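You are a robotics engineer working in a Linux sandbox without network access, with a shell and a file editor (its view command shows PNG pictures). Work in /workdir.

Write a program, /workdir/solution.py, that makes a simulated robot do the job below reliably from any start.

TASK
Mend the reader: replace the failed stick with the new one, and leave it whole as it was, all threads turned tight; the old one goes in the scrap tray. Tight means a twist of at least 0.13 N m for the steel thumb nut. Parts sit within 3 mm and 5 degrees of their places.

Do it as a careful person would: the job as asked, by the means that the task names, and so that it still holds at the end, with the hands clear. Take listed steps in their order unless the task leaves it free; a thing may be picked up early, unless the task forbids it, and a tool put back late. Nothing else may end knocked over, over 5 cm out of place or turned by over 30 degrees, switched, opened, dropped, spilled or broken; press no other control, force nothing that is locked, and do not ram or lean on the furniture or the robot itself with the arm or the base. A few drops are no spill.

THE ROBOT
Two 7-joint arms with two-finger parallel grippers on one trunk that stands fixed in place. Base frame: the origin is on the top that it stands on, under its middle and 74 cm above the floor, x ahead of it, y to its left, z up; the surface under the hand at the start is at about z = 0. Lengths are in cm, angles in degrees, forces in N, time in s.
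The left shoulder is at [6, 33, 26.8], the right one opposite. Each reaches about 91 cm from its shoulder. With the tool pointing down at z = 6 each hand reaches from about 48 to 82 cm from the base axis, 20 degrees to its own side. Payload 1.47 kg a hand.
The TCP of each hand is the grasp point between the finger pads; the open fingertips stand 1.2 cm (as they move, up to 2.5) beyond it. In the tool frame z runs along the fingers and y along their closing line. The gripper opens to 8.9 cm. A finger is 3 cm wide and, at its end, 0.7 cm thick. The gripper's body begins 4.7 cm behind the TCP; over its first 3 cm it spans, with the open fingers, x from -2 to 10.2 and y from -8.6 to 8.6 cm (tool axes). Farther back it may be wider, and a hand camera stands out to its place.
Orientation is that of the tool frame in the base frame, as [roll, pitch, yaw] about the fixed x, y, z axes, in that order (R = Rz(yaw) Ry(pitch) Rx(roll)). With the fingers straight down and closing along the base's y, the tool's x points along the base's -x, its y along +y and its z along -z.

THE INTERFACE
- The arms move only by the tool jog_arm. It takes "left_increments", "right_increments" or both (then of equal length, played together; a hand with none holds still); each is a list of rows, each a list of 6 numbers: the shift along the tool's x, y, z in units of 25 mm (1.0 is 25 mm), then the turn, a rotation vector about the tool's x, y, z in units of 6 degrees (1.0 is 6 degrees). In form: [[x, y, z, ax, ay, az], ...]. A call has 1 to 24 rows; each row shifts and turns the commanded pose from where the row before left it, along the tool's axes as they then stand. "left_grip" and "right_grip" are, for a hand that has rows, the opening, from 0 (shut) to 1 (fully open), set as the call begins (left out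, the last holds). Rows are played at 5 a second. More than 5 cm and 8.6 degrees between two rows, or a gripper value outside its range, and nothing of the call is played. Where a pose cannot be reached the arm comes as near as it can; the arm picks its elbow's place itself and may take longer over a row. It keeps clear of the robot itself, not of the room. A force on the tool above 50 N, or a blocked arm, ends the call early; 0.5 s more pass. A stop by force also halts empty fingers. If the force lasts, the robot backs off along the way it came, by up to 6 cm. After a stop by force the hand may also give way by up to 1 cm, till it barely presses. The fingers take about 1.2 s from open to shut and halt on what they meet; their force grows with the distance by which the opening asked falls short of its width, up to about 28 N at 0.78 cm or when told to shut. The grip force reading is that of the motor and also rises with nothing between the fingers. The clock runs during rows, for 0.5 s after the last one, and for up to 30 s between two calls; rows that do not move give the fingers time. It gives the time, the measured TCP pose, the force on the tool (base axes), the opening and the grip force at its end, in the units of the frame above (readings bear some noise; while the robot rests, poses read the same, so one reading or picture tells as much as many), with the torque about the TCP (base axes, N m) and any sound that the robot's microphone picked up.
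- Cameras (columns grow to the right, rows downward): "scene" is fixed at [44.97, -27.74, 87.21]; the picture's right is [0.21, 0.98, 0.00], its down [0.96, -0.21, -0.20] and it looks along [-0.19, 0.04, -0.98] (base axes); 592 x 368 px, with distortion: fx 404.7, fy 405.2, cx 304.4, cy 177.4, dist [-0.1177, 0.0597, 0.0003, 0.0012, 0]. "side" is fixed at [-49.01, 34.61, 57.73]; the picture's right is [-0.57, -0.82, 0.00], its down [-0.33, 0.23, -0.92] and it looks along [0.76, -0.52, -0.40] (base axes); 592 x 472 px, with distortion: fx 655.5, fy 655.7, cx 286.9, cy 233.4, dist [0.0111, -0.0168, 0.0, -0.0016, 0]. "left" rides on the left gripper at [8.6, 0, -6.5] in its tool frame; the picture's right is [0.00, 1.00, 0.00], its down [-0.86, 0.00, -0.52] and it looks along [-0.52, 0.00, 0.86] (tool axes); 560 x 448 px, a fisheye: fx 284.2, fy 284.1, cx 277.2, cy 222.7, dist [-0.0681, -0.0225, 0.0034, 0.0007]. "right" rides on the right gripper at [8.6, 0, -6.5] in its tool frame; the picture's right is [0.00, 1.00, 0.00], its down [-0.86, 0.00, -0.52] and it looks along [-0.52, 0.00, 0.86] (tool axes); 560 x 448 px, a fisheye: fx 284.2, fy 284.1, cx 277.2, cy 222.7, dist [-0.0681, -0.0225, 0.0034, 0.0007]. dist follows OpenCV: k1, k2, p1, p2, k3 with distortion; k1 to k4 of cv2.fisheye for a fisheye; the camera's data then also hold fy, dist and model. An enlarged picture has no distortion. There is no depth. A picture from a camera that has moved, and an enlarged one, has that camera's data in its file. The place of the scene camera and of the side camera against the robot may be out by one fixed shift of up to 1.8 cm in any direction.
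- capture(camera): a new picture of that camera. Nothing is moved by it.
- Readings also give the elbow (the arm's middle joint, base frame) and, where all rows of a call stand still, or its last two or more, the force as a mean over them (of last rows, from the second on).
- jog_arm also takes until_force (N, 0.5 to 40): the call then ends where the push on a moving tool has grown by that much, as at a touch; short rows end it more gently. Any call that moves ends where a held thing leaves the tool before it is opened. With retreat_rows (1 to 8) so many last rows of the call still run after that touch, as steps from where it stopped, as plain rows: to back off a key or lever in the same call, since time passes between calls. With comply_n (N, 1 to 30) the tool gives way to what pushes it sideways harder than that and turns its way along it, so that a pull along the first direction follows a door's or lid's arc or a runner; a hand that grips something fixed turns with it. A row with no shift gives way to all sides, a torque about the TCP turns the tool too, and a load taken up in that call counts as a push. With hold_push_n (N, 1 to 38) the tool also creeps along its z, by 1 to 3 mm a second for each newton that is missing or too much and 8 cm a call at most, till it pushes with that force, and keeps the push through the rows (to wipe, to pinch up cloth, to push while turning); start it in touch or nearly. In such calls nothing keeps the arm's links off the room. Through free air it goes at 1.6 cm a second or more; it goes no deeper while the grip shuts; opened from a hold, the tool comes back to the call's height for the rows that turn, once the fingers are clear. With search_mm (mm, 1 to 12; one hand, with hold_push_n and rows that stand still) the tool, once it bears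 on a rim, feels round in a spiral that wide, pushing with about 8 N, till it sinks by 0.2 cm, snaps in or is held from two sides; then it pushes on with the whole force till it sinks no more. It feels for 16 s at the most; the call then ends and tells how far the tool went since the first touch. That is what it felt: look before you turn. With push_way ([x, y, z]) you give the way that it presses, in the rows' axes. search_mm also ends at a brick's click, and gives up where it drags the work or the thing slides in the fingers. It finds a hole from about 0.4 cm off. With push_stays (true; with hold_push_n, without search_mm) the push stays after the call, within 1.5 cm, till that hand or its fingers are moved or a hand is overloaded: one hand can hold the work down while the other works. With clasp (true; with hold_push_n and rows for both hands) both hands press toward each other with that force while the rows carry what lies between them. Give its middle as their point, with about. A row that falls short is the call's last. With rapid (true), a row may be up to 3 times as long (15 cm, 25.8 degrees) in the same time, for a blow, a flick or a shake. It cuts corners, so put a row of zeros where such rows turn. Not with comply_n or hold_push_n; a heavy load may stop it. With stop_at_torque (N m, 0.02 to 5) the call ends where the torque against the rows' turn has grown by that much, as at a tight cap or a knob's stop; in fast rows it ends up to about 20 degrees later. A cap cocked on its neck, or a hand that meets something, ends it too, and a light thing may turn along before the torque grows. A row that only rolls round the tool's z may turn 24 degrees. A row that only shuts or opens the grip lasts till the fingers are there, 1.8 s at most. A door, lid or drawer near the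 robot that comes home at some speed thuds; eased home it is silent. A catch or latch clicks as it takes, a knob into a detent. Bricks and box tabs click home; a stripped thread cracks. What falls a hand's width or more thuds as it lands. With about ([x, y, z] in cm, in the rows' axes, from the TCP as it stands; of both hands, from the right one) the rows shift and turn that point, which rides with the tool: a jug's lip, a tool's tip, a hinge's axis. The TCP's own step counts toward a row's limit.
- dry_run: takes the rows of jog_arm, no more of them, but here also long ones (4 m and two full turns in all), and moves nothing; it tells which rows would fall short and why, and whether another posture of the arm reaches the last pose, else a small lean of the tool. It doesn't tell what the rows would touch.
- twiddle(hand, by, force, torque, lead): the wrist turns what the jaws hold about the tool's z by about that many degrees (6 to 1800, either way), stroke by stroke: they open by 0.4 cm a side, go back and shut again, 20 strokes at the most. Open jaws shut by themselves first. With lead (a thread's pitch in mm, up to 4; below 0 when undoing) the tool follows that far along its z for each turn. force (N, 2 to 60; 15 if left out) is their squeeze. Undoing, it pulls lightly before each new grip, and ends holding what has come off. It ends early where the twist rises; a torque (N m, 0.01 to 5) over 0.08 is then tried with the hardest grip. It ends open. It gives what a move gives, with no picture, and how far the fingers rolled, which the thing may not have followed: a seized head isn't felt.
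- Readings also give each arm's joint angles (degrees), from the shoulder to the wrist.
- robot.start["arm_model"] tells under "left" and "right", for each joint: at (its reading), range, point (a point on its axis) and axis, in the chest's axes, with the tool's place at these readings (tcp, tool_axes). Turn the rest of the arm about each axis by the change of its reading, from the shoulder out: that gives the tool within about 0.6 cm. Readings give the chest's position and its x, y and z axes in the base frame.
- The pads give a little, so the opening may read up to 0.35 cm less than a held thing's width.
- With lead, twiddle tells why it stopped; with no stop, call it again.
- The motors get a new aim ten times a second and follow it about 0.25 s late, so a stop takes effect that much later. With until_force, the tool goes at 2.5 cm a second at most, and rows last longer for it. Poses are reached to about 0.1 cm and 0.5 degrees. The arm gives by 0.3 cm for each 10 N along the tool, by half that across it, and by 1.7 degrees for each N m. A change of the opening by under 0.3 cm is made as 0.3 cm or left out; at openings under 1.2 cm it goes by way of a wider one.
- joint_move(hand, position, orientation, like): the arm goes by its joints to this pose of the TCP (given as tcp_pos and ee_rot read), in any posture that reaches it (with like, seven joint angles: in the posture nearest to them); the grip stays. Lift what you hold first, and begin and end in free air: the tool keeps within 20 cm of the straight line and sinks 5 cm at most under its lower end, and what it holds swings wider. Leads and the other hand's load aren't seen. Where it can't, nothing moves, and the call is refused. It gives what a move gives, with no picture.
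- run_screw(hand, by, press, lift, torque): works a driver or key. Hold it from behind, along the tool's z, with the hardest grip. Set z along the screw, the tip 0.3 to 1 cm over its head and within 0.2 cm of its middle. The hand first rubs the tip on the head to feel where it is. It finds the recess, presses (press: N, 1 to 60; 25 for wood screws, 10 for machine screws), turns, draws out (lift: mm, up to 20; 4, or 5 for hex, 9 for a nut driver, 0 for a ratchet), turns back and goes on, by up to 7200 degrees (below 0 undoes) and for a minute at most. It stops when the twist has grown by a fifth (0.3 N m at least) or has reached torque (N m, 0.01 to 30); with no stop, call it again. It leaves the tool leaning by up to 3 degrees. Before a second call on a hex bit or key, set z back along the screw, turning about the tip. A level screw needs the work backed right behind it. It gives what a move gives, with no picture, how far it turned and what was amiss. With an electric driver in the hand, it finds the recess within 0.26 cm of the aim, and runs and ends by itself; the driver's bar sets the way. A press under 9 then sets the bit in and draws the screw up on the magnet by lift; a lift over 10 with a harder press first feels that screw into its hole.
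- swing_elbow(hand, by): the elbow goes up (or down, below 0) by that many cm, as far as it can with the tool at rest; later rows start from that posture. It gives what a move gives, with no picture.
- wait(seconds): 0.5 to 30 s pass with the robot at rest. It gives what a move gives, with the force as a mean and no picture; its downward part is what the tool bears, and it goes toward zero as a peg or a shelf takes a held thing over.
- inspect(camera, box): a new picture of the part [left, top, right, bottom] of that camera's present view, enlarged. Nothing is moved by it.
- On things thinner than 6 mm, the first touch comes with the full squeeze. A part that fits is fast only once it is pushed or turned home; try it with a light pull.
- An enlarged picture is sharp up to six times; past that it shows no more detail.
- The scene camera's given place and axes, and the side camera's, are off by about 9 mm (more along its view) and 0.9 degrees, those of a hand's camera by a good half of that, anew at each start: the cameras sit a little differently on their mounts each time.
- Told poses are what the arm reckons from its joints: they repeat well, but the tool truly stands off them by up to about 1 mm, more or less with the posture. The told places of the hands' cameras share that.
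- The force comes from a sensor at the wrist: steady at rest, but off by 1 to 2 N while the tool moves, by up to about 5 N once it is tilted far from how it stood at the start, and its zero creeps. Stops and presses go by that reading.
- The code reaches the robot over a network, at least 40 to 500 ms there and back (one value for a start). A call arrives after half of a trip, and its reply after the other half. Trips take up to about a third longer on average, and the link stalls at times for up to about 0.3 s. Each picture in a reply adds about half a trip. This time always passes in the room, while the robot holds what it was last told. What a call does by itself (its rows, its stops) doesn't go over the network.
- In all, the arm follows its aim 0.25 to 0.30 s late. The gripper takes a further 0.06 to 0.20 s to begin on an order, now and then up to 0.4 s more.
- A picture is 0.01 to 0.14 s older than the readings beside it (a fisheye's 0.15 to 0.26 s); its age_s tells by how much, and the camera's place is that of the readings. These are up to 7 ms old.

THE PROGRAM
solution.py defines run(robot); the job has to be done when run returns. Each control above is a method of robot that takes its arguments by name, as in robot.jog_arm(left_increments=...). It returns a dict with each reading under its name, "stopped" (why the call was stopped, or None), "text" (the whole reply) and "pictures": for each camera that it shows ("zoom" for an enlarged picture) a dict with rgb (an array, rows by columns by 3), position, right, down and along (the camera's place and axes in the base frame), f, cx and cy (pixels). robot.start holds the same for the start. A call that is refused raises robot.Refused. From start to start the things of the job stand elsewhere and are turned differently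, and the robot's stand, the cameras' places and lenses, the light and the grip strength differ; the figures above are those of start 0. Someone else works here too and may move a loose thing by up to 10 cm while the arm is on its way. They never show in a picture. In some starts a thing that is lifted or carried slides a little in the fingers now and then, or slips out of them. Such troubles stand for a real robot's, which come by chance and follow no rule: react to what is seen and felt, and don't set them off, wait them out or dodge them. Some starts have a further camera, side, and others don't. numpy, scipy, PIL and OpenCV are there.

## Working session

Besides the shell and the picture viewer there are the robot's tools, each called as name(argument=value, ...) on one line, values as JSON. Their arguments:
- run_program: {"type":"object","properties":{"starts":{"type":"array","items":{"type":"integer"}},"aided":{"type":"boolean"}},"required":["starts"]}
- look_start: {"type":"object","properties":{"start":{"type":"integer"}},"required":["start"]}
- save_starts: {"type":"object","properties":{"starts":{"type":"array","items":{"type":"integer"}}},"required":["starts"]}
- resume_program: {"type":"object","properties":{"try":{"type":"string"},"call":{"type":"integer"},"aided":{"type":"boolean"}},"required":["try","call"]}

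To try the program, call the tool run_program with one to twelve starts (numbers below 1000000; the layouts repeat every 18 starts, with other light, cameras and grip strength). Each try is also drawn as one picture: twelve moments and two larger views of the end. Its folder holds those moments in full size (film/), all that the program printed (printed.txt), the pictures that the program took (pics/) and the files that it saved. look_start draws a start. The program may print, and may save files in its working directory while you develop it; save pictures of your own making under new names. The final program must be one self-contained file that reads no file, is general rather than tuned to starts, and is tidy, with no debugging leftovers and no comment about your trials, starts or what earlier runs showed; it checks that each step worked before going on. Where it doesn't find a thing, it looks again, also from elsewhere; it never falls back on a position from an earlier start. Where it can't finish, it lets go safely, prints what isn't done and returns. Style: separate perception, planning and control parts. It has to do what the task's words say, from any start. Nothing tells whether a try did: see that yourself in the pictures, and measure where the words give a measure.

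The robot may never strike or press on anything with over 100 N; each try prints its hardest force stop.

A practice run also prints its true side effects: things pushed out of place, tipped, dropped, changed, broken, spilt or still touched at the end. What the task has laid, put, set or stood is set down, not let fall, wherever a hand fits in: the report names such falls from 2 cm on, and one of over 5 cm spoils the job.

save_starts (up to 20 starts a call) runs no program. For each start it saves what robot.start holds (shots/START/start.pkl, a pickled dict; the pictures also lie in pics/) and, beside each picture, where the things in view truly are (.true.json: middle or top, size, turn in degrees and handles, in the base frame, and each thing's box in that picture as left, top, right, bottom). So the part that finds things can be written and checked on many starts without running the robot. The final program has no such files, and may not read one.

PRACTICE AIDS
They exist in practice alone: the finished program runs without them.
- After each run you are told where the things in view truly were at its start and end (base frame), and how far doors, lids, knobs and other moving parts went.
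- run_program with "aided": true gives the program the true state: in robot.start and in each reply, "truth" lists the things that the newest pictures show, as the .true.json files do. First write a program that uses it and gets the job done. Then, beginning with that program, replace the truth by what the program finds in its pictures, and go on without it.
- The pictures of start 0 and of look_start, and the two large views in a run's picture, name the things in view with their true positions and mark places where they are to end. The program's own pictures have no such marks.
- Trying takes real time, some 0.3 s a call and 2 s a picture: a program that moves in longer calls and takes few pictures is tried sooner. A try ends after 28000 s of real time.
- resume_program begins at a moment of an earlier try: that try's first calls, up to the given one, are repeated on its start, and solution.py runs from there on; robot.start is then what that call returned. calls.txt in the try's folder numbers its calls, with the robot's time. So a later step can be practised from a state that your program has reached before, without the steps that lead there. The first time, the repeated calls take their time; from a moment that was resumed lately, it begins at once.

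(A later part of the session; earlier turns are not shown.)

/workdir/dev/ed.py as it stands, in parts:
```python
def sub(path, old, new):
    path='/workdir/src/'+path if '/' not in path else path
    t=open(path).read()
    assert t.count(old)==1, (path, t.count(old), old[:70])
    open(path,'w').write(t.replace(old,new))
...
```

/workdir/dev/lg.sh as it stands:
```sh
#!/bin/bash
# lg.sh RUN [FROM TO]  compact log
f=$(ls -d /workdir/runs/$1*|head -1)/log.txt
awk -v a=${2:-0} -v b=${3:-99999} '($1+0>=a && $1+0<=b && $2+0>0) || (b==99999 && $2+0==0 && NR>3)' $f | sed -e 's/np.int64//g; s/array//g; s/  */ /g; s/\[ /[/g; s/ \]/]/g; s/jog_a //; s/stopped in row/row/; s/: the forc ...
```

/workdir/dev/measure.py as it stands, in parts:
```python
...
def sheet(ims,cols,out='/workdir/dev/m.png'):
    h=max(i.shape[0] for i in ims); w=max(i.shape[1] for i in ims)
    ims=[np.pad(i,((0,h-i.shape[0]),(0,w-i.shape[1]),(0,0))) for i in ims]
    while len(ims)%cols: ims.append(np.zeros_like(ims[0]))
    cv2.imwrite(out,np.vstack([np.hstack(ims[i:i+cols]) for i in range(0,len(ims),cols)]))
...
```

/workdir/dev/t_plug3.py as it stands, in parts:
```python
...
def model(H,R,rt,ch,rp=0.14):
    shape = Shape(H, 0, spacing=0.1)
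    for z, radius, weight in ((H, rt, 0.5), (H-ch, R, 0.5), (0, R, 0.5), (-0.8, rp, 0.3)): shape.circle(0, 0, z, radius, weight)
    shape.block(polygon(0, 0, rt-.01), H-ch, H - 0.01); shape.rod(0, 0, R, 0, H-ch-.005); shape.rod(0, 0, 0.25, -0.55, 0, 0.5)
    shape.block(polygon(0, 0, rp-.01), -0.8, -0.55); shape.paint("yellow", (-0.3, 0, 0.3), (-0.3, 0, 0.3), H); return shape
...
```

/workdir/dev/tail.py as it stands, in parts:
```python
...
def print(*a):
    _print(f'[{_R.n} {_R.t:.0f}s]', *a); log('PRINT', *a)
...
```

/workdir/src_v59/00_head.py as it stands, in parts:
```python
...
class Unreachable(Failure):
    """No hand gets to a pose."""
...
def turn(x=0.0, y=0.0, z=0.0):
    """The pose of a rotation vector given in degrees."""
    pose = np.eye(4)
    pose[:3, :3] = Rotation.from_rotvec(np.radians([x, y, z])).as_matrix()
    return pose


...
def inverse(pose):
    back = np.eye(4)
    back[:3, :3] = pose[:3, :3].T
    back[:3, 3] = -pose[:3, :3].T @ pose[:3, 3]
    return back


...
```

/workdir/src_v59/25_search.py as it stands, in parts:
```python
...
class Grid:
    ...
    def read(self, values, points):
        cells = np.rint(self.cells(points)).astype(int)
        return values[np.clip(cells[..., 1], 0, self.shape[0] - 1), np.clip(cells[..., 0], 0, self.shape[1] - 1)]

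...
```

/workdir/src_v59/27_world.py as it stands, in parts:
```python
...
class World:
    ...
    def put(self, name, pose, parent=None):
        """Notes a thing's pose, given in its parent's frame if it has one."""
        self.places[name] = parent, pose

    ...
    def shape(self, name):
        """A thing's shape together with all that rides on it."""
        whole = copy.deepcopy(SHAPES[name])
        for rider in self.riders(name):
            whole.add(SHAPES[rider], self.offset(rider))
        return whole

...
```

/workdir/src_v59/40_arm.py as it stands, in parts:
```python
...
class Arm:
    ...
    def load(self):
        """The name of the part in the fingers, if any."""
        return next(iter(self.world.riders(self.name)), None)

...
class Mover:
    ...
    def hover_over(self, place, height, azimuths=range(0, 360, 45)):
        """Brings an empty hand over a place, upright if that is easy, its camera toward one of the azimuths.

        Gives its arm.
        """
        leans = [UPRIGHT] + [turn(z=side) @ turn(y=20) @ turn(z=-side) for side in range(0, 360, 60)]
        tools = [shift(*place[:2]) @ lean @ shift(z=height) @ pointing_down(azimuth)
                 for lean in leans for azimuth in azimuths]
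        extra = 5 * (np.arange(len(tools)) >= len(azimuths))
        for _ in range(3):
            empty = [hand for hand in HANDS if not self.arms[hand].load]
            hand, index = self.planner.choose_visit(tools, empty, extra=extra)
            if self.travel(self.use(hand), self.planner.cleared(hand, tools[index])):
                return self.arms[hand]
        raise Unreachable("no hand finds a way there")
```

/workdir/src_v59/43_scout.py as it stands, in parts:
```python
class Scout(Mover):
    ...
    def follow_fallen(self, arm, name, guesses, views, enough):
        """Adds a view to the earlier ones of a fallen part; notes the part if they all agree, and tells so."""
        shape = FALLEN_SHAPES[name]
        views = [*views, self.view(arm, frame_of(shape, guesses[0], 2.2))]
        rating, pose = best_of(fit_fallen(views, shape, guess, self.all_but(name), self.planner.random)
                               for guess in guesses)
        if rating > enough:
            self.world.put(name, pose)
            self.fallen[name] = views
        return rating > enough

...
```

```bash
cd /workdir && cat src/36_grasps*.py; grep -n "RESTS" src/*.py; grep -n "def least_known" -A14 src/27_world.py; cat dev/views.py | head -40
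```

```text
Grasp = collections.namedtuple("Grasp", "height width opening back tilts")
NUT_GRASP = Grasp(height=0.33, width=2.1, opening=3.2, back=0.0, tilts=(0,))
STICK_GRASP = Grasp(height=0.18, width=2.2, opening=3.2, back=0.0, tilts=(0, -14, 14))
GRASPS = {"hood": Grasp(height=1.1, width=4.8, opening=6.2, back=0.0, tilts=(0, -18, 18)),
          "heat sink": Grasp(height=0.25, width=4.4, opening=6.0, back=0.0, tilts=(0, -14, 14)),
          "plug": Grasp(height=0.22, width=1.47, opening=2.6, back=0.35, tilts=(0, -15, 15)),
          "first nut": NUT_GRASP, "second nut": NUT_GRASP, "old stick": STICK_GRASP, "new stick": STICK_GRASP}
FINGER_HALF_WIDTH = 1.5

# How a fallen part is righted: the leans from which it topples upright when let go, and those at which it is laid
# down between two grasps; each with its cost.
Righting = collections.namedtuple("Righting", "topples halfway")
RIGHTINGS = {"plug": Righting({}, {90: 5, 112: 6}),
             **dict.fromkeys(NUTS, Righting({20: 1, 40: 2}, {90: 5, 112: 6})),
             **dict.fromkeys(STICKS, Righting({70: 0.5, 77: 1.5}, {180: 11}))}


def grasp_pose(grasp, azimuth, tilt):
    """The tool in a part's frame: jaws across the azimuth, the fingers' lowest corner at the grasp's height."""
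    height = grasp.height + FINGER_HALF_WIDTH * np.sin(np.radians(abs(tilt)))
    return shift(-grasp.back, 0, height) @ pointing_down(azimuth, tilt) @ shift(z=-finger_reach(grasp.width))


def grasps_of(name, azimuths=(0, 180)):
    """The ways to hold a part, each with a cost."""
    grasp = GRASPS[name]
    return [(grasp_pose(grasp, azimuth, tilt), 1.0 * (tilt != 0) + abs(wrap(2 * azimuth)) / 100)
            for azimuth in azimuths for tilt in grasp.tilts]


def plug_grasps():
    """Ways to hold the plug in its hole, the open fingers clear of the stick: (tool, opening, cost)."""
    opening, stick = GRASPS["plug"].opening, SHAPES["old stick"].solids[0].moved(SEATS["old stick"])
    options = [(SEATS["plug"] @ turn(z=yaw) @ shift(-back) @ pose, opening, cost + abs(yaw) / 40 + back)
               for yaw, back in ((0, 0), *itertools.product((-25, 25), (0, 0.56))) for pose, cost in grasps_of("plug")]
    return [option for option in options if stick.distance(carry(option[0], finger_points(opening))).min() > 0.1]


def table_costs(tools, drops):
    """The cost of each tool pose for meeting the table, which may stop the fingers short by so much."""
    def lowest(points):
        return (tools[:, 2, :3] @ points.T).min(1) + tools[:, 2, 3]

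    fingers = lowest(finger_points(2.0))
    return 100 * ((lowest(HAND_BODY) < 0.8) | (fingers < -np.array(drops))) + 3 * ramp(fingers, 0, -1)


def fallen_grasps(name, pose, solids, random):
    """The ways to hold a part that lies anyhow among these solids: (spin of the part, grasp, cost)."""
    grasp, shape = GRASPS[name], SHAPES[name]
    if shape.repeat:    # headings: spin, azimuth, tilt and the shifts along the part and across the pad
        tilts = (0, -15, 15, -30, 30) if pose[2, 2] > 0 else (180, 165, 195, 128, 232, 122, 238)
        headings = itertools.product((0,), (0, 180), tilts, np.linspace(-2.4, 2.4, 5), (0, -1.35, 1.35))
    else:
        level = np.degrees(np.arctan2(pose[2, 1], pose[2, 0]))
        headings = itertools.product(level + np.arange(0, 360, 30), (0,), range(-180, 180, 15), (0,), (0, -1.1, 1.1))
    ups = np.array([0.55, 0.35, 0.2, 0])    # how far up the pad it is held
    waist, tip = shape.corners()[:, 2].max() / 2, finger_reach(grasp.width)
    fingers = np.vstack([finger_points(grasp.opening), finger_points(grasp.width)])
    fingers = fingers[fingers[:, 2] > tip - 3]

    def room(tools, points):
        points = np.einsum("nij,pj->npi", tools[:, :3, :3], points) + tools[:, None, :3, 3]
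        return np.min([points[..., 2]] + [solid.distance(points) for solid in solids], axis=(0, 2))

    options = []
    for spin, azimuth, tilt, along, across in headings:
        frame, heading = pose @ turn(z=spin), pointing_down(azimuth, tilt)
        lean, roll = 180 - lean_of(frame @ heading), abs(frame[2, 1])
        if lean < 66 and roll < 0.65:
            grasps = np.array([shift(along, 0, waist) @ heading @ shift(across, 0, up - tip) for up in ups])
            gaps = np.minimum(room(frame @ grasps, fingers), room(frame @ grasps, HAND_BODY) - 0.6)
            costs = 4 * tightness(ups, 0.45, 0) + (abs(along) + abs(across)) / 2 + random.uniform(0, 0.7, len(ups))
            costs += 3 * tightness(gaps, 0.35, 0.05) + 100 * (gaps < 0.05)
            slant = abs(wrap(2 * tilt)) / 60 if shape.repeat else 0
            if costs.min() < 100:
                options.append((turn(z=spin), grasps[costs.argmin()], costs.min() + lean / 60 + 2 * roll + slant))
    if not options:
        raise Unreachable(f"the fingers can't get at the {name} where it lies")
    return options


def presses(spot, sides, tilts, solids=SHAPES["reader"].solids[1:]):
    """Ways to put shut fingers on a spot among solids, the wrist leaning to a side: (tool, opening, cost)."""
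    tip = np.array([(x, y, finger_reach(0)) for x in (-FINGER_HALF_WIDTH, FINGER_HALF_WIDTH) for y in (-0.7, 0.7)])
    fingers, options = finger_points(0), []
    for side, tilt, azimuth in itertools.product(sides, tilts, range(0, 360, 45)):
        pose = turn(z=side) @ turn(y=tilt) @ pointing_down(azimuth)
        corners = carry(pose, tip)
        lowest = corners[corners[:, 2] < corners[:, 2].min() + 0.01].mean(0)
        pose = shift(*(spot - lowest)) @ pose
        if min(solid.distance(carry(pose, fingers)).min() for solid in solids) > 0.25:
            options.append((pose, 0.0, (tilt - tilts[0]) / 30 + 0.4 * (azimuth % 90 != 0)))
    return options


def stick_presses():
    """Ways to hold the reader down by its stick, leaning away from the plug."""
    top = SEATS["old stick"][2, 3] + STICK_HEIGHT
    return [(pose, opening, cost + tipping) for x, tipping in ((1.0, 0), (1.8, 0.5), (2.9, 2))
            for pose, opening, cost in presses((x, 0, top), (-70, -35, 0, 35, 70), (18, 27, 36))]


def top_presses(spot, tilts, solids):
    """Ways to press on a spot, upright if that can be."""
    leaning = presses(spot, range(0, 360, 45), tilts, solids)
    return presses(spot, (0,), (0,), solids) + [(pose, opening, cost + 1.5) for pose, opening, cost in leaning]


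def plug_presses():
    """Ways to press on the plug's head."""
    return top_presses(carry(SEATS["plug"], (0, 0, PLUG_HEIGHT + PLUG_PROUD)), (12,), SHAPES["reader"].solids)


def plate_presses():
    """Ways to hold the reader down by a corner of its plate, leaning away from the bay."""
    return [press for end, edge in itertools.product((-1, 1), (-1, 1))
            for press in presses((8.5 * end, 2.2 * edge, PLATE_TOP),
                                 edge * (90 - end * np.array([0, 45, 90])), (10, 20, 30))]


class Parking:
    """Finds places on the bare table for the parts that come off."""

    def __init__(self, arms, world, floor):
        self.world, self.floor = world, floor
        self.shoulders = np.array([arm.chain.shoulder[:2] for arm in arms.values()])

    @staticmethod
    def footprint(name):
        reach = GRASPS[name].opening / 2 + 1.2
        fingers = box_edges(((-1.6, 1.6), (-reach, reach), (0, 0)), 1.5)
        corners = SHAPES[name].corners()
        body = box_edges([(low, high) for low, high in zip(corners.min(0), corners.max(0) * [1, 1, 0])], 1.5)
        return np.unique(np.vstack([fingers, body, body * [1, 0, 0]]), axis=0)

    def cramped(self, name, poses):
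        """Whether something stands where the fingers would be, for a part at each of these poses."""
        terrain, footprint = self.floor.terrain(self.world, [name]), 1.15 * self.footprint(name)
        return np.array([self.floor.grid.read(terrain, carry(pose, footprint)).any() for pose in poses])

    def lies_free(self, name):
        """Whether a part lies flat on the table, with room for the fingers round it."""
        pose = self.world.pose(name)
        return name != "plug" and lean_of(pose) < 8 and pose[2, 3] < 0.3 and not self.cramped(name, [pose])[0]

    def in_tray(self, name):
        pose = inverse(self.world.pose("tray")) @ self.world.pose(name)
        return bool(np.all(np.abs(pose[:2, 3]) < SHAPES["tray"].corners().max(0)[:2]))

    def drags(self, name):
        """Shifts that draw a loose part out into the open, or to the middle of the tray it is in, and their costs."""
        grid, solids, pose = self.floor.grid, self.world.solids(without=[name]), self.world.pose(name)
        points = carry(pose, np.vstack([SHAPES[name].points, SHAPES[name].corners()]))
        ways = np.array([(x, y, 0) for length in (4, 7, 10) for x, y in polygon(0, 0, length, 12)])
        if self.in_tray(name):
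            ways = (carry(self.world.pose("tray"), [(x, 0, 0) for x in (0, -1.2, 1.2)]) - place_of(pose)) * [1, 1, 0]
            ways += 0.4 * unit(ways)    # the fingers give by so much
        shifts = np.array([shift(*way) for way in ways])
        paths = points + np.array([0, 0.1, 0.3, 0.5, 0.75, 1])[:, None, None, None] * ways[:, None]
        gaps = np.min([solid.distance(paths) for solid in solids], axis=(0, 3))
        pushes = (gaps < np.minimum(gaps[0], 0.3) - 0.15).any(0) | grid.read(self.floor.clutter, paths[3:]).any((0, 2))
        room = grid.read(self.floor.depth(self.floor.terrain(self.world, [name]) == 0), paths[-1]).min(1)
        return shifts, 100 * pushes + 2 * tightness(room, 3, 0) + 8 * self.cramped(name, shifts @ levelled(pose))

    def ranked(self, name, blocked):
        """All poses with room for the part, the best first, and their costs."""
        grid, reader = self.floor.grid, self.world.pose("reader")
        room, seen_room = self.floor.depth(blocked == 0), self.floor.depth((blocked == 0) & self.floor.known)
        places = Grid(place_of(reader) - 38, place_of(reader) + 38, 1.5).points().reshape(-1, 3)
        places = places[grid.read(room, places) > 2]
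        reach = np.linalg.norm(places[:, None, :2] - self.shoulders, axis=2)
        way_there, holder = np.linspace(place_of(reader), places, 30), self.world.parent(name)
        own_reach = reach[:, [HANDS.index(holder)]] if holder in HANDS else reach
        shared = 4 if name in NUTS else 1   # either hand may bring the plug to a nut
        far = (0.05 * np.linalg.norm(places - place_of(reader), axis=1)
               + 3 * grid.read(self.floor.clutter, way_there).any(0)                        # not behind other things
               + 2 * (tightness(own_reach, 28, 20) + tightness(own_reach, 60, 70)).min(1)   # easy for one hand
               + shared * (tightness(reach, 24, 14) + tightness(reach, 60, 74)).max(1)      # and better for both
               + 2 * tightness(np.linalg.norm(places, axis=1), 20, 12))                     # away from the trunk
        poses, costs = [], []
        for yaw in range(-180, 180, 15 if SHAPES[name].repeat else 60):
            rotation = turn(z=yaw_of(reader) + yaw)
            footprints = places[:, None] + carry(rotation, self.footprint(name))
            fits, gap = grid.read(room, footprints).min(1) > 0.7, grid.read(seen_room, footprints).min(1)
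            poses += [shift(*place) @ rotation for place in places[fits]]
            costs += list((far + 2 * tightness(gap, 3, 0.7) + abs(yaw) / 300)[fits])
        if not poses:
            raise Failure(f"there is no room to put the {name} down")
        order = np.argsort(costs)
        return np.array(poses)[order], np.array(costs)[order]

    def places(self, name, count=50):
        """A spread of good places for a part that leave room for the covers still to come off."""
        floor = self.floor
        blocked = (floor.clutter | (floor.terrain(self.world) > 0)).astype(np.float32)
        blocked[:, floor.grid.xs < 0] = blocked[[0, -1]] = blocked[:, -1] = 1     # the table may end behind the trunk
        for later in ("heat sink", "hood"):
            if later != name and self.world.parent(later) == "reader":
                best = self.ranked(later, blocked)[0][0]
                floor.grid.fill(blocked, carry(best, 1.08 * SHAPES[later].corners()), 1)
        poses, costs = self.ranked(name, blocked)
        chosen, left = [], np.ones(len(poses), bool)
        while left.any() and len(chosen) < count:
            chosen.append(left.argmax())
            offsets = poses - poses[chosen[-1]]
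            left &= (np.linalg.norm(offsets[:, :2, 3], axis=1) > 5) | (np.linalg.norm(offsets[:, :2, 0], axis=1) > 0.7)
        return [Place(None, poses[k], costs[k] - costs[0]) for k in chosen]
src/10_parts.py:244:RESTS = {**dict.fromkeys(SHAPES, [UPRIGHT]),        # the ways in which a part may lie after a fall
src/25_search.py:146:    for rest in RESTS[name]:
src/46_handler.py:144:        places = [Place(None, spot.offset @ rest, spot.cost) for spot in spots for rest in RESTS[name]]
113:    def least_known(self, middle):
114-        """Places about the middle, those first near which the most is unseen."""
115-        places = Grid(middle - 30, middle + 31, 15).points().reshape(-1, 3)
116-        distances = np.linalg.norm(places - middle, axis=1)
117-        unseen = self.grid.read(cv2.blur((~self.known).astype(np.float32), (45, 45)), places)
118-        return [places[k] for k in np.argsort(distances / 60 - np.sqrt(np.maximum(unseen, 0))) if distances[k] < 35]
119-
120-    def block(self, points):
121-        """Notes that something stands under these points."""
122-        layer = np.zeros(self.grid.shape, np.float32)
123-        self.grid.fill(layer, points, 1)
124-        self.clutter |= layer > 0
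125-
126-    def depth(self, mask):
127-        """How far each cell lies inside the mask."""
exec(open('/workdir/dev/offline.py').read())
def load(path):
    d=pickle.load(open(path,'rb')); pic=dict(d['lens']); pic['rgb']=cv2.imdecode(d['png'],1)
    v=View(pic,d['pose'],[Solid(*s) for s in d['screens']],d['tool']); W=World(); W.places.update(d['places'])
    return d,v,W
```

```bash
cd /workdir && cat src/25_search.py; sed -n 1,75p src/27_world.py | grep -n "Grid(\|class Floor" ; grep -n "class Floor" -A25 src/27_world.py; python3 - <<'E'
import glob,json
import numpy as np
P=[]
for f in glob.glob('/workdir/shots/*/pics/*scene*.true.json')+glob.glob('/workdir/shots/*/*scene*.true.json'):
    d=json.load(open(f))
    things=d if isinstance(d,list) else d.get('things',d)
    for t in (things if isinstance(things,list) else things.values()):
        try:
            p=t.get('middle') or t.get('top')
            P.append((t['name'],*p))
        except Exception as e: print(e,t); break
import collections
by=collections.defaultdict(list)
for n,*p in P: by[n].append(p)
for n,v in by.items():
    v=np.array(v); print(n,len(v),v.min(0).round(0),v.max(0).round(0),np.linalg.norm(v[:,:2],axis=1).min().round(0))
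E
```

```text
def ramp(values, low, high):
    return np.clip((values - low) / (high - low), 0, 1)


def likeness(colours, name):
    """How well an array of RGB values, rows by columns by 3, has the named colour."""
    hue, saturation, value = cv2.split(cv2.cvtColor(colours.astype(np.float32) / 255, cv2.COLOR_RGB2HSV))
    if name == "dark":
        return ramp(value, 0.5, 0.35) * ramp(saturation * value, 0.2, 0.12)
    if name == "grey":
        return ramp(saturation, 0.35, 0.2) * ramp(value, 0.1, 0.2)
    middle, spread, least = {"blue": (220, 18, 0.42), "red": (358, 14, 0.3), "copper": (24, 12, 0.26),
                             "green": (140, 28, 0.22), "yellow": (48, 12, 0.3)}[name]
    return ramp(np.abs(wrap(hue - middle)), spread + 8, spread) * ramp(saturation, least - 0.08, least + 0.08)


def colour_match(view, shape, pose, others=()):
    """How well the shape's spots that are in view have their colours, from 0 to 1."""
    solids = [solid.moved(pose) for solid in shape.solids] + list(others)
    scores = {}
    for colour, spots in shape.spots.items():
        points = carry(pose, spots + [0, 0, 0.02])
        points = points[view.sees(points, solids)]
        if len(points):
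            scores[colour] = likeness(view.colours(view.project(points)[None]), colour)[0]
    is_from_below = (view.eye - place_of(pose)) @ pose[:3, 2] < 0      # from there a label can't show
    limits = [0.35 + np.mean(scores.get(colour, is_from_below)) for colour in shape.telltales]
    return min([np.concatenate(list(scores.values())).mean() if scores else 0.4] + limits)


class Grid:
    """A lattice of places on a level plane; rows run along y and columns along x."""

    def __init__(self, low, high, step):
        self.low, self.step = np.array(low[:2], float), step
        self.xs, self.ys = (np.arange(low[k], high[k], step) for k in (0, 1))
        self.shape = len(self.ys), len(self.xs)

    def points(self, z=0.0):
        x, y = np.meshgrid(self.xs, self.ys)
        return np.dstack([x, y, np.full(x.shape, z)])

    def cells(self, points):
        return (points[..., :2] - self.low) / self.step

    def read(self, values, points):
        cells = np.rint(self.cells(points)).astype(int)
        return values[np.clip(cells[..., 1], 0, self.shape[0] - 1), np.clip(cells[..., 0], 0, self.shape[1] - 1)]

    def fill(self, values, points, value):
        """Sets the cells under the points' convex hull."""
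        hull = cv2.convexHull(np.rint(16 * self.cells(points)).astype(np.int32))
        cv2.fillConvexPoly(values, hull, float(value), shift=4)

    def disc(self, radius):
        size = 2 * int(round(radius / self.step)) + 1
        return cv2.getStructuringElement(cv2.MORPH_ELLIPSE, (size, size))

    def grown(self, values, radius):
        return cv2.dilate(values.astype(np.float32), self.disc(radius))

    def closed(self, mask, radius):
        return cv2.morphologyEx(mask.astype(np.uint8), cv2.MORPH_CLOSE, self.disc(radius),
                                borderType=cv2.BORDER_REPLICATE) > 0

    def picture(self, view, z):
        """The view's colours on the plane at this height, and where the view shows that plane."""
        points = self.points(z)
        seen = view.sees(points.reshape(-1, 3)).reshape(self.shape)
        return view.colours(view.project(points)), seen


Sighting = collections.namedtuple("Sighting", "rating pose")


def best_first(sightings):
    return sorted(sightings, key=lambda sighting: -sighting.rating)


def best_of(sightings):
    return best_first(sightings)[0]


def imprint(view, shape, pose, face):
    """A shape as the view casts it on the plane at height face: its edges (place, angle) and spots (colour, place)."""
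    def cast(points):
        return (view.eye + (points - view.eye) * (face - view.eye[2]) / (points[:, 2:] - view.eye[2]))[:, :2]

    def shown(points):
        hidden = [solid.hides(points, carry(inverse(pose), view.eye)) for solid in shape.solids]
        return (np.abs(carry(pose, points)[:, 2] - face) < 0.7) & ~np.any(hidden, 0)

    points, tangents, _ = shape.edges_for(carry(inverse(pose), view.eye))
    chosen = np.flatnonzero(shown(points))
    chosen = chosen[np.linspace(0, len(chosen) - 1, min(len(chosen), 70)).astype(int)]
    places = cast(carry(pose, points[chosen]))
    along = cast(carry(pose, points[chosen] + 0.01 * tangents[chosen])) - places
    spots = [(colour, place) for colour, spots in shape.spots.items()
             for place in cast(carry(pose, spots[shown(spots + [0, 0, 0.02])]))]
    return list(zip(places, np.arctan2(along[:, 0], -along[:, 1]))), spots


def search(view, shape, middle, reach, rest=UPRIGHT):
    """The three likeliest sightings of a shape within reach, which rests like this but for its place and yaw."""
    step = 0.1 if shape.radius < 2 else 0.2 if shape.radius < 6 else 0.3
    margin, middle = int((shape.radius + 2) / step), np.array(middle[:2])
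    grid = Grid(middle - reach - margin * step, middle + reach + margin * step, step)
    face = carry(rest, [(0, 0, 0), (0, 0, shape.face)])[:, 2].max()
    colours, seen = grid.picture(view, face)
    dx, dy = (cv2.Sobel(colours, cv2.CV_32F, *order, scale=1 / 8) for order in ((1, 0), (0, 1)))
    energy = (dx * dx + dy * dy).mean(2) + 1e-6
    gain = seen / energy * np.sqrt(energy) / (np.sqrt(energy) + 4)
    doubled = [cv2.GaussianBlur((gain * part.mean(2)).astype(np.float32), (0, 0), 0.8)
               for part in (dx * dx - dy * dy, 2 * dx * dy)]
    tints = {name: (likeness(colours, name) * seen).astype(np.float32) for name in shape.spots}
    rows, columns = grid.shape[0] - 2 * margin, grid.shape[1] - 2 * margin

    def window(values, place):
        column, row = np.clip(np.rint((place - middle) / step).astype(int), -margin, margin) + margin
        return values[row:row + rows, column:column + columns]

    best, best_yaw = np.full((rows, columns), -9.0), np.zeros((rows, columns))
    repeat = max(shape.repeat, 1) if abs(rest[2, 2]) > 0.5 else 360
    for yaw in np.arange(0, repeat, 4 if shape.radius > 6 else 8 if shape.radius > 2 else 15):
        edges, spots = imprint(view, shape, flat(*middle, 0, yaw) @ rest, face)
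        score = np.zeros((rows, columns), np.float32)
        for place, angle in edges:
            score += window(doubled[0], place) * np.float32(np.cos(2 * angle) / len(edges))
            score += window(doubled[1], place) * np.float32(np.sin(2 * angle) / len(edges))
        for name, place in spots:
            score += window(tints[name], place) * np.float32(0.6 / len(spots))
        best_yaw[score > best] = yaw
        best = np.maximum(best, score)
    sightings = []
    for _ in range(3):
        row, column = np.unravel_index(best.argmax(), best.shape)
        pose = flat(grid.xs[column + margin], grid.ys[row + margin], 0, best_yaw[row, column])
        sightings.append(Sighting(best[row, column], pose @ rest))
        cv2.circle(best, (int(column), int(row)), int(2 / step), -9.0, -1)
    return sightings


def search_fallen(view, name, middle, reach, height_at, count):
    """The likeliest poses of a part that lies anyhow, on the table or on other things; so many for each rest."""
    shape, poses = FALLEN_SHAPES[name], []
    for rest in RESTS[name]:
        sightings = [sighting for level in (0, 1.2, 2.2, 3.2, 5)
                     for sighting in search(view, shape, middle, reach, raised(rest, level))
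                     if level < height_at(place_of(sighting.pose)) + 0.7 and sighting.rating > 0.3]
        poses += distinct(view, shape, [sighting.pose for sighting in best_first(sightings)])[:count]
    return poses


def distinct(view, shape, poses):
    """Of the poses that the view shows on one spot, the first."""
    rays = [unit(carry(pose, (0, 0, shape.face / 2)) - view.eye) for pose in poses]
    kept = []
    for index, ray in enumerate(rays):
        if all(np.linalg.norm(ray - rays[other]) > 0.045 for other in kept):
            kept.append(index)
    return [poses[index] for index in kept]


def rated(view, shape, guess, spans, slack, others):
    """Fits a shape near a guess; gives its rating, from 0 to 1, and its pose."""
    fit = fit_shape([view], shape, guess, spans, slack, others)
    colour = colour_match(view, shape, fit.pose, others)
    return Sighting(fit.found * ramp(colour, 0.1, 0.7) * min(1, fit.seen / 0.08), fit.pose)


def best_fit(view, shape, guess, spans, slack, others):
    """The same, tried also where the shape's echoes may have led the fit astray."""
    slack, fine = np.maximum(spans, slack), np.minimum(spans, (0.22, 0.1, 0.15, 1.5, 1.5, 1))
    first = rated(view, shape, guess, spans, slack, others)
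    echoes = [x for x in shape.echoes if abs(x) < 1 or abs(x + between(guess, first.pose)[0]) < spans[0]]
    return best_of([first] + [rated(view, shape, first.pose @ shift(x), fine, slack, others) for x in echoes])


def end_for_end(shape, pose):
    return pose @ shift(shape.points[:, 0].min() + shape.points[:, 0].max()) @ turn(z=180)


def identify(view, shape, guess, others=(), slack=(0, 0, 0, 0, 0, 0)):
    """Fits a shape at a rough pose, and the other way round if that is clearly better."""
    spans = (0.8, 0.8, 0, 0, 0, 5 if shape.repeat else 0)
    sighting = best_fit(view, shape, guess, spans, slack, others)
    if shape.repeat == 360:
        reverse = best_fit(view, shape, end_for_end(shape, guess), spans, slack, others)
        if reverse.rating > 1.1 * sighting.rating:
            return reverse
    return sighting


def resting(shape, pose, others):
    """How likely a shape can rest at this pose, from 0 to 1: not in the table, in another thing or in the air."""
    corners = carry(pose, shape.corners())
    points, core = np.vstack([carry(pose, shape.points), corners]), 0.6 * corners + 0.4 * corners.mean(0)
    gap, core_gap = (np.min([each[:, 2]] + [solid.distance(each) for solid in others]) for each in (points, core))
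    return ramp(points[:, 2].min(), -1.0, -0.4) * ramp(core_gap, -0.45, -0.25) * (1 - 0.2 * ramp(gap, 0.5, 1.5))


def fit_freely(views, shape, guess, random):
    """Fits a shape in all six steps, by drawing poses about the best so far."""
    pose, ray = guess, np.r_[unit(place_of(guess) - views[0].eye) @ guess[:3, :3], 0, 0, 0]
    spread = np.diag(np.square([0.25 + 0.06 * shape.radius, 0.3, 0.3, 10, 10, 6])) + np.outer(ray, ray)
    for _ in range(10):
        steps = random.multivariate_normal(np.zeros(6), spread, 4000)
        reach = 2 * np.hypot(steps[:, :3].std(0).max(), np.radians(steps[:, 3:].std(0).max()) * shape.radius)
        scores = edge_scores(outlines_near(views, shape, pose, reach), pose, steps, 0.25)
        elite = steps[np.argsort(-scores)[:60]]
        pose, spread = nudge(pose, elite.mean(0)), 1.3 * np.cov(elite.T)
    return fit_shape(views, shape, pose, np.zeros(6), (0.2, 0.2, 0.2, 3, 3, 3)).pose


def fit_fallen(views, shape, guess, others, random):
    """The best of several fits of a part that lies anyhow, each rated by the worst view."""
    def sighting(start):
        pose, slack = fit_freely(views, shape, start, random), (0.05, 0.05, 0.05, 0.5, 0.5, 0.5)
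        rating = min(rated(view, shape, pose, np.zeros(6), slack, others).rating for view in views)
        return Sighting(rating * resting(shape, pose, others), pose)

    best = best_of([sighting(guess) for _ in range(3)])
    if shape.repeat == 360:
        best = best_of([best] + [sighting(end_for_end(shape, best.pose) @ shift(x)) for x in (0, 0.3, -0.3)])
    return best


def near(name, first, second, distance, angle):
    """Whether two poses of a part are alike, but for turns that don't show."""
    change = inverse(first) @ second
    repeat = SHAPES[name].repeat
    spin = abs(wrap(yaw_of(change) * 360 / repeat)) * repeat / 360 if repeat else 0
    return np.linalg.norm(place_of(change)) < distance and max(lean_of(change), spin) < angle


def around(pose, x, y, top):
    """The corners of a box that stands about a pose."""
    return carry(pose, list(itertools.product((-x, x), (-y, y), (0, top))))


def frame_of(shape, pose, margin):
    """Points that frame a shape with a margin."""
    corners = carry(pose, shape.corners())
    return np.vstack([corners + [x, y, 0] for x, y in polygon(0, 0, margin, 8)])
58:class Floor:
65:        self.grid = Grid((-12, -85), (80, 60), 0.4)
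58:class Floor:
59-    """A map of the table from above: where it is bare and how high the other things may stand."""
60-
61-    SLOPE, SMALL_THINGS, LOW_THINGS, TALL_THINGS, WALL = 2.6, 5.5, 11.5, 27.0, 100.0
62-    FAR_SIDE = 41.0     # beyond the reader, from where a wall may stand; from above it looks like the table
63-
64-    def __init__(self):
65-        self.grid = Grid((-12, -85), (80, 60), 0.4)
66-        self.forget()
67-
68-    def forget(self):
69-        self.known = np.zeros(self.grid.shape, bool)
70-        self.clutter = np.zeros(self.grid.shape, bool)
71-        self.heights = np.full(self.grid.shape, np.nan, np.float32)
72-
73-    def update(self, view, world, wanted=True):
74-        """Takes in what a view from above shows of the table between the known things, in the wanted cells."""
75-        grid = self.grid
76-        colours, shown = grid.picture(view, 0.0)
77-        hidden = np.zeros(grid.shape, np.uint8)
78-        for name in world.things():
79-            corners = carry(world.pose(name), SHAPES[name].corners())
80-            cast = view.eye + (corners - view.eye) * view.eye[2] / (view.eye[2] - corners[:, 2:])
81-            grid.fill(hidden, np.vstack([corners, cast]), 1)
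82-        seen = shown & (grid.grown(hidden, 1.6) == 0)
83-        near = seen & (np.linalg.norm(grid.points() - place_of(world.pose("reader")), axis=2) < 22)
Value after * must be an iterable, not NoneType {'name': 'reader base', 'centre': [25.8, 5.0, 2.0], 'size': [18.8, 6.6, 3.9], 'yaw': -93.0, 'tilt': 0, 'foot_top_z': [0.0, 3.9], 'box': [231, 170, 296, 202]}
Value after * must be an iterable, not NoneType {'name': 'reader base', 'centre': [19.3, 2.0, 2.0], 'size': [18.8, 6.6, 3.9], 'yaw': -108.0, 'tilt': 0, 'foot_top_z': [0.0, 3.9], 'box': [218, 175, 290, 219]}
Value after * must be an iterable, not NoneType {'name': 'reader base', 'centre': [21.0, -3.7, 2.0], 'size': [18.8, 6.6, 3.9], 'yaw': -110.0, 'tilt': 0, 'foot_top_z': [0.0, 3.9], 'box': [232, 176, 317, 225]}
Value after * must be an iterable, not NoneType {'name': 'reader base', 'centre': [36.8, -5.4, 2.0], 'size': [18.8, 6.6, 3.9], 'yaw': -69.0, 'tilt': 0, 'foot_top_z': [0.0, 3.9], 'box': [252, 132, 342, 185]}
Value after * must be an iterable, not NoneType {'name': 'reader base', 'centre': [22.1, -12.9, 2.0], 'size': [18.8, 6.6, 3.9], 'yaw': -52.0, 'tilt': 0, 'foot_top_z': [0.0, 3.9], 'box': [225, 187, 294, 285]}
Value after * must be an iterable, not NoneType {'name': 'reader base', 'centre': [29.4, -1.4, 2.0], 'size': [18.8, 6.6, 3.9], 'yaw': -131.0, 'tilt': 0, 'foot_top_z': [0.0, 3.9], 'box': [231, 208, 302, 239]}
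Value after * must be an iterable, not NoneType {'name': 'reader base', 'centre': [24.2, -6.5, 2.0], 'size': [18.8, 6.6, 3.9], 'yaw': -87.0, 'tilt': 0, 'foot_top_z': [0.0, 3.9], 'box': [257, 199, 337, 250]}
Value after * must be an iterable, not NoneType {'name': 'reader base', 'centre': [25.6, -4.8, 2.0], 'size': [18.8, 6.6, 3.9], 'yaw': -78.0, 'tilt': 0, 'foot_top_z': [0.0, 3.9], 'box': [222, 160, 311, 244]}
Value after * must be an iterable, not NoneType {'name': 'reader base', 'centre': [18.1, 5.8, 2.0], 'size': [18.8, 6.6, 3.9], 'yaw': -55.0, 'tilt': 0, 'foot_top_z': [0.0, 3.9], 'box': [300, 220, 353, 311]}
Value after * must be an iterable, not NoneType {'name': 'reader base', 'centre': [30.4, 2.1, 2.0], 'size': [18.8, 6.6, 3.9], 'yaw': -106.0, 'tilt': 0, 'foot_top_z': [0.0, 3.9], 'box': [208, 170, 302, 205]}
Value after * must be an iterable, not NoneType {'name': 'reader base', 'centre': [36.9, -3.7, 2.0], 'size': [18.8, 6.6, 3.9], 'yaw': -64.0, 'tilt': 0, 'foot_top_z': [0.0, 3.9], 'box': [200, 181, 263, 267]}
Value after * must be an iterable, not NoneType {'name': 'reader base', 'centre': [30.0, -15.5, 2.0], 'size': [18.8, 6.6, 3.9], 'yaw': -44.0, 'tilt': 0, 'foot_top_z': [0.0, 3.9], 'box': [317, 127, 387, 216]}
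Value after * must be an iterable, not NoneType {'name': 'reader base', 'centre': [21.5, 2.7, 2.0], 'size': [18.8, 6.6, 3.9], 'yaw': -88.0, 'tilt': 0, 'foot_top_z': [0.0, 3.9], 'box': [206, 176, 287, 221]}
Value after * must be an iterable, not NoneType {'name': 'reader base', 'centre': [25.6, -34.8, 2.0], 'size': [18.8, 6.6, 3.9], 'yaw': -134.0, 'tilt': 0, 'foot_top_z': [0.0, 3.9], 'box': [224, 162, 282, 254]}
Value after * must be an iterable, not NoneType {'name': 'reader base', 'centre': [32.8, -4.5, 2.0], 'size': [18.8, 6.6, 3.9], 'yaw': -50.0, 'tilt': 0, 'foot_top_z': [0.0, 3.9], 'box': [220, 142, 318, 209]}
Value after * must be an iterable, not NoneType {'name': 'reader base', 'centre': [32.4, -2.9, 2.0], 'size': [18.8, 6.6, 3.9], 'yaw': -121.0, 'tilt': 0, 'foot_top_z': [0.0, 3.9], 'box': [304, 200, 338, 293]}
Value after * must be an iterable, not NoneType {'name': 'reader base', 'centre': [30.1, 5.2, 2.0], 'size': [18.8, 6.6, 3.9], 'yaw': -92.0, 'tilt': 0, 'foot_top_z': [0.0, 3.9], 'box': [203, 172, 286, 258]}
Value after * must be an iterable, not NoneType {'name': 'reader base', 'centre': [32.9, -3.1, 2.0], 'size': [18.8, 6.6, 3.9], 'yaw': -117.0, 'tilt': 0, 'foot_top_z': [0.0, 3.9], 'box': [224, 161, 318, 228]}
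```

```bash
cd /workdir && python3 - <<'E'
import glob,json,collections
import numpy as np
by=collections.defaultdict(list)
for f in glob.glob('/workdir/shots/*/pics/*scene*.true.json')+glob.glob('/workdir/shots/*/*scene*.true.json'):
    d=json.load(open(f))
    things=d if isinstance(d,list) else d.get('things',d)
    for t in things:
        if 'centre' in t: by[t['name']].append(t['centre'])
for n,v in by.items():
    v=np.array(v)
    if len(v)>10: print(n,len(v),v.min(0).round(0),v.max(0).round(0),np.linalg.norm(v[:,:2],axis=1).min().round(0))
E
cat dev/offline.py | head -30; grep -n "v_049\|0492\|0493" runs/063_start243/log.txt | head; dev/lg.sh 063_start243 486 496 | cut -c1-220 | head -30
```

```text
reader base 18 [ 18. -35.   2.] [37.  6.  2.] 19.0
heat sink 18 [ 18. -35.   3.] [37.  6.  3.] 19.0
fan hood 18 [ 18. -35.   4.] [37.  6.  4.] 19.0
new stick 18 [ 10. -61.   0.] [ 34. -10.   0.] 17.0
steel thumb nut 36 [ 14. -41.   4.] [40. 13.  4.] 18.0
side panel 36 [34. -8.  6.] [47. 27.  6.] 37.0
red thumb nut 48 [ 24. -17.   1.] [34. 35.  1.] 25.0
side panel holder 17 [35. -8.  1.] [45. 27.  1.] 39.0
backup cell 15 [14.  9.  2.] [24. 19.  2.] 17.0
case fan 13 [20. 16.  3.] [26. 26.  3.] 26.0
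reader leaflet 11 [ 47. -22.  13.] [62. -4. 13.] 52.0
scrap tray 11 [ 25. -36.   1.] [ 36. -12.   1.] 33.0
import sys,pickle,time,glob
for f in sorted(glob.glob('/workdir/src/[0-3]*.py')): exec(compile(open(f).read(),f,'exec'))
sys.path.insert(0,'/workdir/dev'); from truth import things
np.set_printoptions(precision=2,suppress=True,linewidth=170)
def sheet(ims,cols,out='/workdir/dev/m.png'):
    h=max(i.shape[0] for i in ims); w=max(i.shape[1] for i in ims)
    ims=[np.pad(i,((0,h-i.shape[0]),(0,w-i.shape[1]),(0,0))) for i in ims]
    while len(ims)%cols: ims.append(np.zeros_like(ims[0]))
    cv2.imwrite(out,np.vstack([np.hstack(ims[i:i+cols]) for i in range(0,len(ims),cols)]))
def start(i): return pickle.load(open(f'/workdir/shots/{i}/start.pkl','rb'))
def true_world(i):
    T={t['name']:t for t in things(i)}; w=World()
    c=lambda n:T[n].get('centre',T[n].get('top'))[:2]
    w.put('reader',flat(*c('reader base'),0,T['reader base']['yaw']))
    for n in SEATS:
        if n!='new stick': w.put(n,SEATS[n],'reader')
    w.put('tray',flat(*c('scrap tray'),0,T['scrap tray']['yaw']))
    w.put('new stick',flat(*c('new stick'),0,T['new stick']['yaw']-90)@shift(0.28))
    return w
def draw(view,shape,pose,k=1.6,name=''):
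    o=Outline(view,shape,pose,3); im=cv2.resize(view.rgb[:,:,::-1],None,fx=k,fy=k,interpolation=cv2.INTER_CUBIC)
    if len(o.points):
        e,s=o.nearest_edges(np.zeros(len(o.points)),1.5)
        for p,ee,ss in zip(o.pixels,e,s):
            cv2.circle(im,tuple(int(v) for v in ((p+.5)*k-.5)*16),20,(0,255,0) if abs(ee)<1 and ss>.35 else (0,0,255),-1,cv2.LINE_AA,4)
    cv2.putText(im,name,(3,14),0,.5,(0,255,255),1)
    return im
 486 1035.1 l 1 [0 0 0 0 0 0] grip=3.8 -> [10.67, -22.58, 15.38] [-179.9, 13.9, 82.2] F [0.2, 0.3, -0.5] T [-0.07, 0.02, 0.0] w 3.8 HEARD thud 
 487 1036.2 l 1 [0 0 0 0 0 0] grip=3.8 -> [10.67, -22.58, 15.38] [-179.9, 13.9, 82.2] F [0.1, 0.4, -0.6] T [-0.07, 0.0, 0.01] w 3.8 
 488 1037.9 l 1 [0 0 0 0 0 0] grip=1.2 -> [10.67, -22.58, 15.37] [-179.9, 13.9, 82.2] F [0.0, 0.4, -0.4] T [-0.07, 0.0, 0.01] w 1.2 
 489 1039.3 wait ([0.0, 0.4, -0.5], [-0.08, 0.0, 0.01]) ([0.0, -0.2, 0.3], [0.01, 0.03, -0.01]) 
 490 1040.8 l 1 [0 0 0 0 0 0] grip=3.2 -> [10.67, -22.58, 15.37] [-179.9, 13.9, 82.2] F [0.1, 0.4, -0.5] T [-0.07, 0.0, 0.01] w 3.2 
 490 1040.8 FAIL in travel the new stick slipped out of the fingers
 490 1040.8 FAIL in move_part the new stick slipped out of the fingers
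 490 1040.8 PRINT Trouble: the new stick slipped out of the fingers; looking for it.
 490 1040.8 CHOOSE_VISIT ('left', (18))
 490 1040.8 ROUTE ('left', ([13.32, -18.45, 15.04]), 'top 15.4 cost 0.0')
 490 1040.8 APPROACH (([84., 0., -2., 98., 0., 82., 174.]), '0.0')
 491 1043.5 l 7 [4.31 2.2 -0.89 7.69 -4.13 -8.68] -> [13.33, -18.51, 14.98] [-169.9, 17.2, 91.1] F [0.2, 0.4, -0.2] T [-0.06, 0.03, 0.01] w 3.2 q [90 7 -12 127 27 34 148] 
 491 1043.5 TRAVEL True
 492 1043.5 SEARCH_FALLEN new stick [10.58 -23.19] 7 [([10.2, -21.3, 1.1], 90)]
 493 1043.5 FALLEN new stick 1 0.63 [10.52 -21.54 0.94] yaw 3.2 lean 171.1 ERR [0.04 -0.32 -0.55] yaw -15.8 tilt 90
 495 1043.5 FALLEN new stick 1 0.64 [10.54 -21.72 0.71] yaw 3.1 lean 169.6 ERR [0.05 -0.5 -0.78] yaw -15.9 tilt 90
 496 1043.5 FALLEN new stick 1 0.63 [10.52 -21.55 0.93] yaw 3.3 lean 171.1 ERR [0.04 -0.32 -0.56] yaw -15.7 tilt 90
 496 1043.5 CHOOSE_VISIT ('left', (7))
 496 1043.5 ROUTE ('left', ([12.59, -18.16, 11.28]), 'top 42.0 cost 6.5')
 496 1043.5 APPROACH (([83., 0., -1., 98., 0., 82., -88.]), '0.0')
 496 1043.5 ROUTE ('left', ([12.76, -14.52, 34.]), 'top 34.0 cost 4.6')
 496 1043.5 ROUTE ('left', ([13.33, -18.51, 34.]), 'top 34.0 cost 0.3')
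 496 1043.5 ROUTE ('left', ([12.76, -14.52, 34.]), 'top 34.0 cost 2.1')
 496 1043.5 ROUTE ('left', ([12.76, -14.52, 34.]), 'top 34.0 cost 0.0')
 496 1043.5 ROUTE ('left', ([12.76, -14.52, 34.]), 'top 34.0 cost 2.1')
 496 1043.5 ROUTE ('left', ([12.76, -14.52, 34.]), 'top 34.0 cost 0.0')
```

```bash
cd /workdir && cat > /tmp/e1.py <<'E'
exec(open('/workdir/dev/ed.py').read())
sub('40_arm.py','''        Gives its arm.
        """
        leans =''','''        Gives its arm.
        """
        if place[0] < 4 or np.linalg.norm(place[:2]) < 13:      # on its way there an arm may swing into the mast
            raise Unreachable("that is too near the trunk, or behind it")
        leans =''')
sub('43_scout.py','''        if rating > enough:
            self.world.put(name, pose)
            self.fallen[name] = views''','''        if rating > enough:
            self.world.put(name, pose if shape.repeat else spun_like(pose, guesses[0]))
            self.fallen[name] = views''')
sub('25_search.py','''def around(pose, x, y, top):''','''def spun_like(pose, model):
    """The pose of a round part, spun about its own axis so as to come nearest to the model."""
    change = inverse(pose) @ model
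    return pose @ turn(z=np.degrees(np.arctan2(change[1, 0] - change[0, 1], change[0, 0] + change[1, 1])))


def around(pose, x, y, top):''')
E
python3 /tmp/e1.py && python3 dev/undefined.py; cat > /tmp/t_b.py <<'E'
exec(open('/workdir/dev/views.py').read())
ims=[]
for k in (492,493,495,496):
    try: d,v,W=load(f'/workdir/runs/063_start243/v_{k:04d}.pkl')
    except Exception as e: print(k,e); continue
    print(k,v.rgb.shape,v.eye,list(d.keys()))
    ims.append(cv2.resize(v.rgb[:,:,::-1],(560,448)))
sheet(ims,2)
print(d.get('truth'))
E
python3 /tmp/t_b.py | cut -c1-600; ls runs/063_start243 | grep "^v_0[45]" | tr '\n' ' '
```

```text
undefined {}
attrs set()
unused []
long lines []
492 (448, 560, 3) [13.55 -8.   18.42] ['lens', 'png', 'pose', 'tool', 'truth', 'places', 'screens', 'kind', 'name', 'middle', 'reach']
493 (560, 560, 3) [13.55 -8.   18.42] ['lens', 'png', 'pose', 'tool', 'truth', 'places', 'screens', 'kind', 'name', 'guess', 'result']
495 (560, 560, 3) [13.55 -8.   18.42] ['lens', 'png', 'pose', 'tool', 'truth', 'places', 'screens', 'kind', 'name', 'guess', 'result']
496 (560, 560, 3) [13.55 -8.   18.42] ['lens', 'png', 'pose', 'tool', 'truth', 'places', 'screens', 'kind', 'name', 'guess', 'result']
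[{'name': 'reader base', 'centre': [22.0, -12.8, 2.0], 'size': [18.8, 6.6, 3.9], 'yaw': -52.0, 'tilt': 0, 'foot_top_z': [0.0, 3.9]}, {'name': 'heat sink', 'centre': [24.5, 1.7, 0.9], 'size': [18.0, 4.4, 1.7], 'yaw': -37.0, 'tilt': 0, 'foot_top_z': [0.0, 1.7]}, {'name': 'fan hood', 'centre': [48.6, 13.6, 1.2], 'size': [18.0, 4.8, 2.4], 'yaw': 68.0, 'tilt': 0, 'foot_top_z': [0.0, 2.4]}, {'name': 'new stick', 'centre': [10.2, -21.3, 1.1], 'size': [2.2, 0.8, 8.2], 'yaw': -71.0, 'tilt': 90, 'foot_top_z': [0.0, 2.2]}, {'name': 'retaining plug', 'centre': [33.4, -25.5, 1.3], 'size': [1.5, 1.5, 2.1], 
v_0400.pkl v_0406.pkl v_0408.pkl v_0409.pkl v_0410.pkl v_0411.pkl v_0419.pkl v_0424.pkl v_0435.pkl v_0451.pkl v_0452.pkl v_0453.pkl v_0456.pkl v_0465.pkl v_0466.pkl v_0473.pkl v_0474.pkl v_0480.pkl v_0492.pkl v_0493.pkl v_0494.pkl v_0495.pkl v_0496.pkl v_0500.pkl v_0504.pkl v_0506.pkl v_0509.pkl v_0513.pkl v_0515.pkl v_0518.pkl v_0522.pkl v_0524.pkl v_0526.pkl v_0527.pkl v_0528.pkl v_0529.pkl v_0530.pkl v_0531.pkl v_0533.pkl v_0534.pkl v_0535.pkl v_0536.pkl v_0537.pkl v_0538.pkl v_0540.pkl v_0541.pkl v_0542.pkl v_0543.pkl v_0544.pkl v_0545.pkl v_0546.pkl v_0548.pkl v_0549.pkl v_0550.pkl v_0551.pkl v_0552.pkl v_0554.pkl v_0555.pkl v_0556.pkl v_0557.pkl v_0559.pkl v_0560.pkl v_0561.pkl v_0562.pkl v_0563.pkl v_0564.pkl v_0566.pkl v_0567.pkl v_0568.pkl v_0569.pkl v_0570.pkl v_0575.pkl v_0576.pkl v_0577.pkl v_0578.pkl v_0579.pkl v_0580.pkl v_0581.pkl v_0582.pkl v_0586.pkl v_0587.pkl v_0588.pkl v_0589.pkl v_0590.pkl v_0592.pkl v_0593.pkl v_0594.pkl v_0595.pkl v_0596.pkl 
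```

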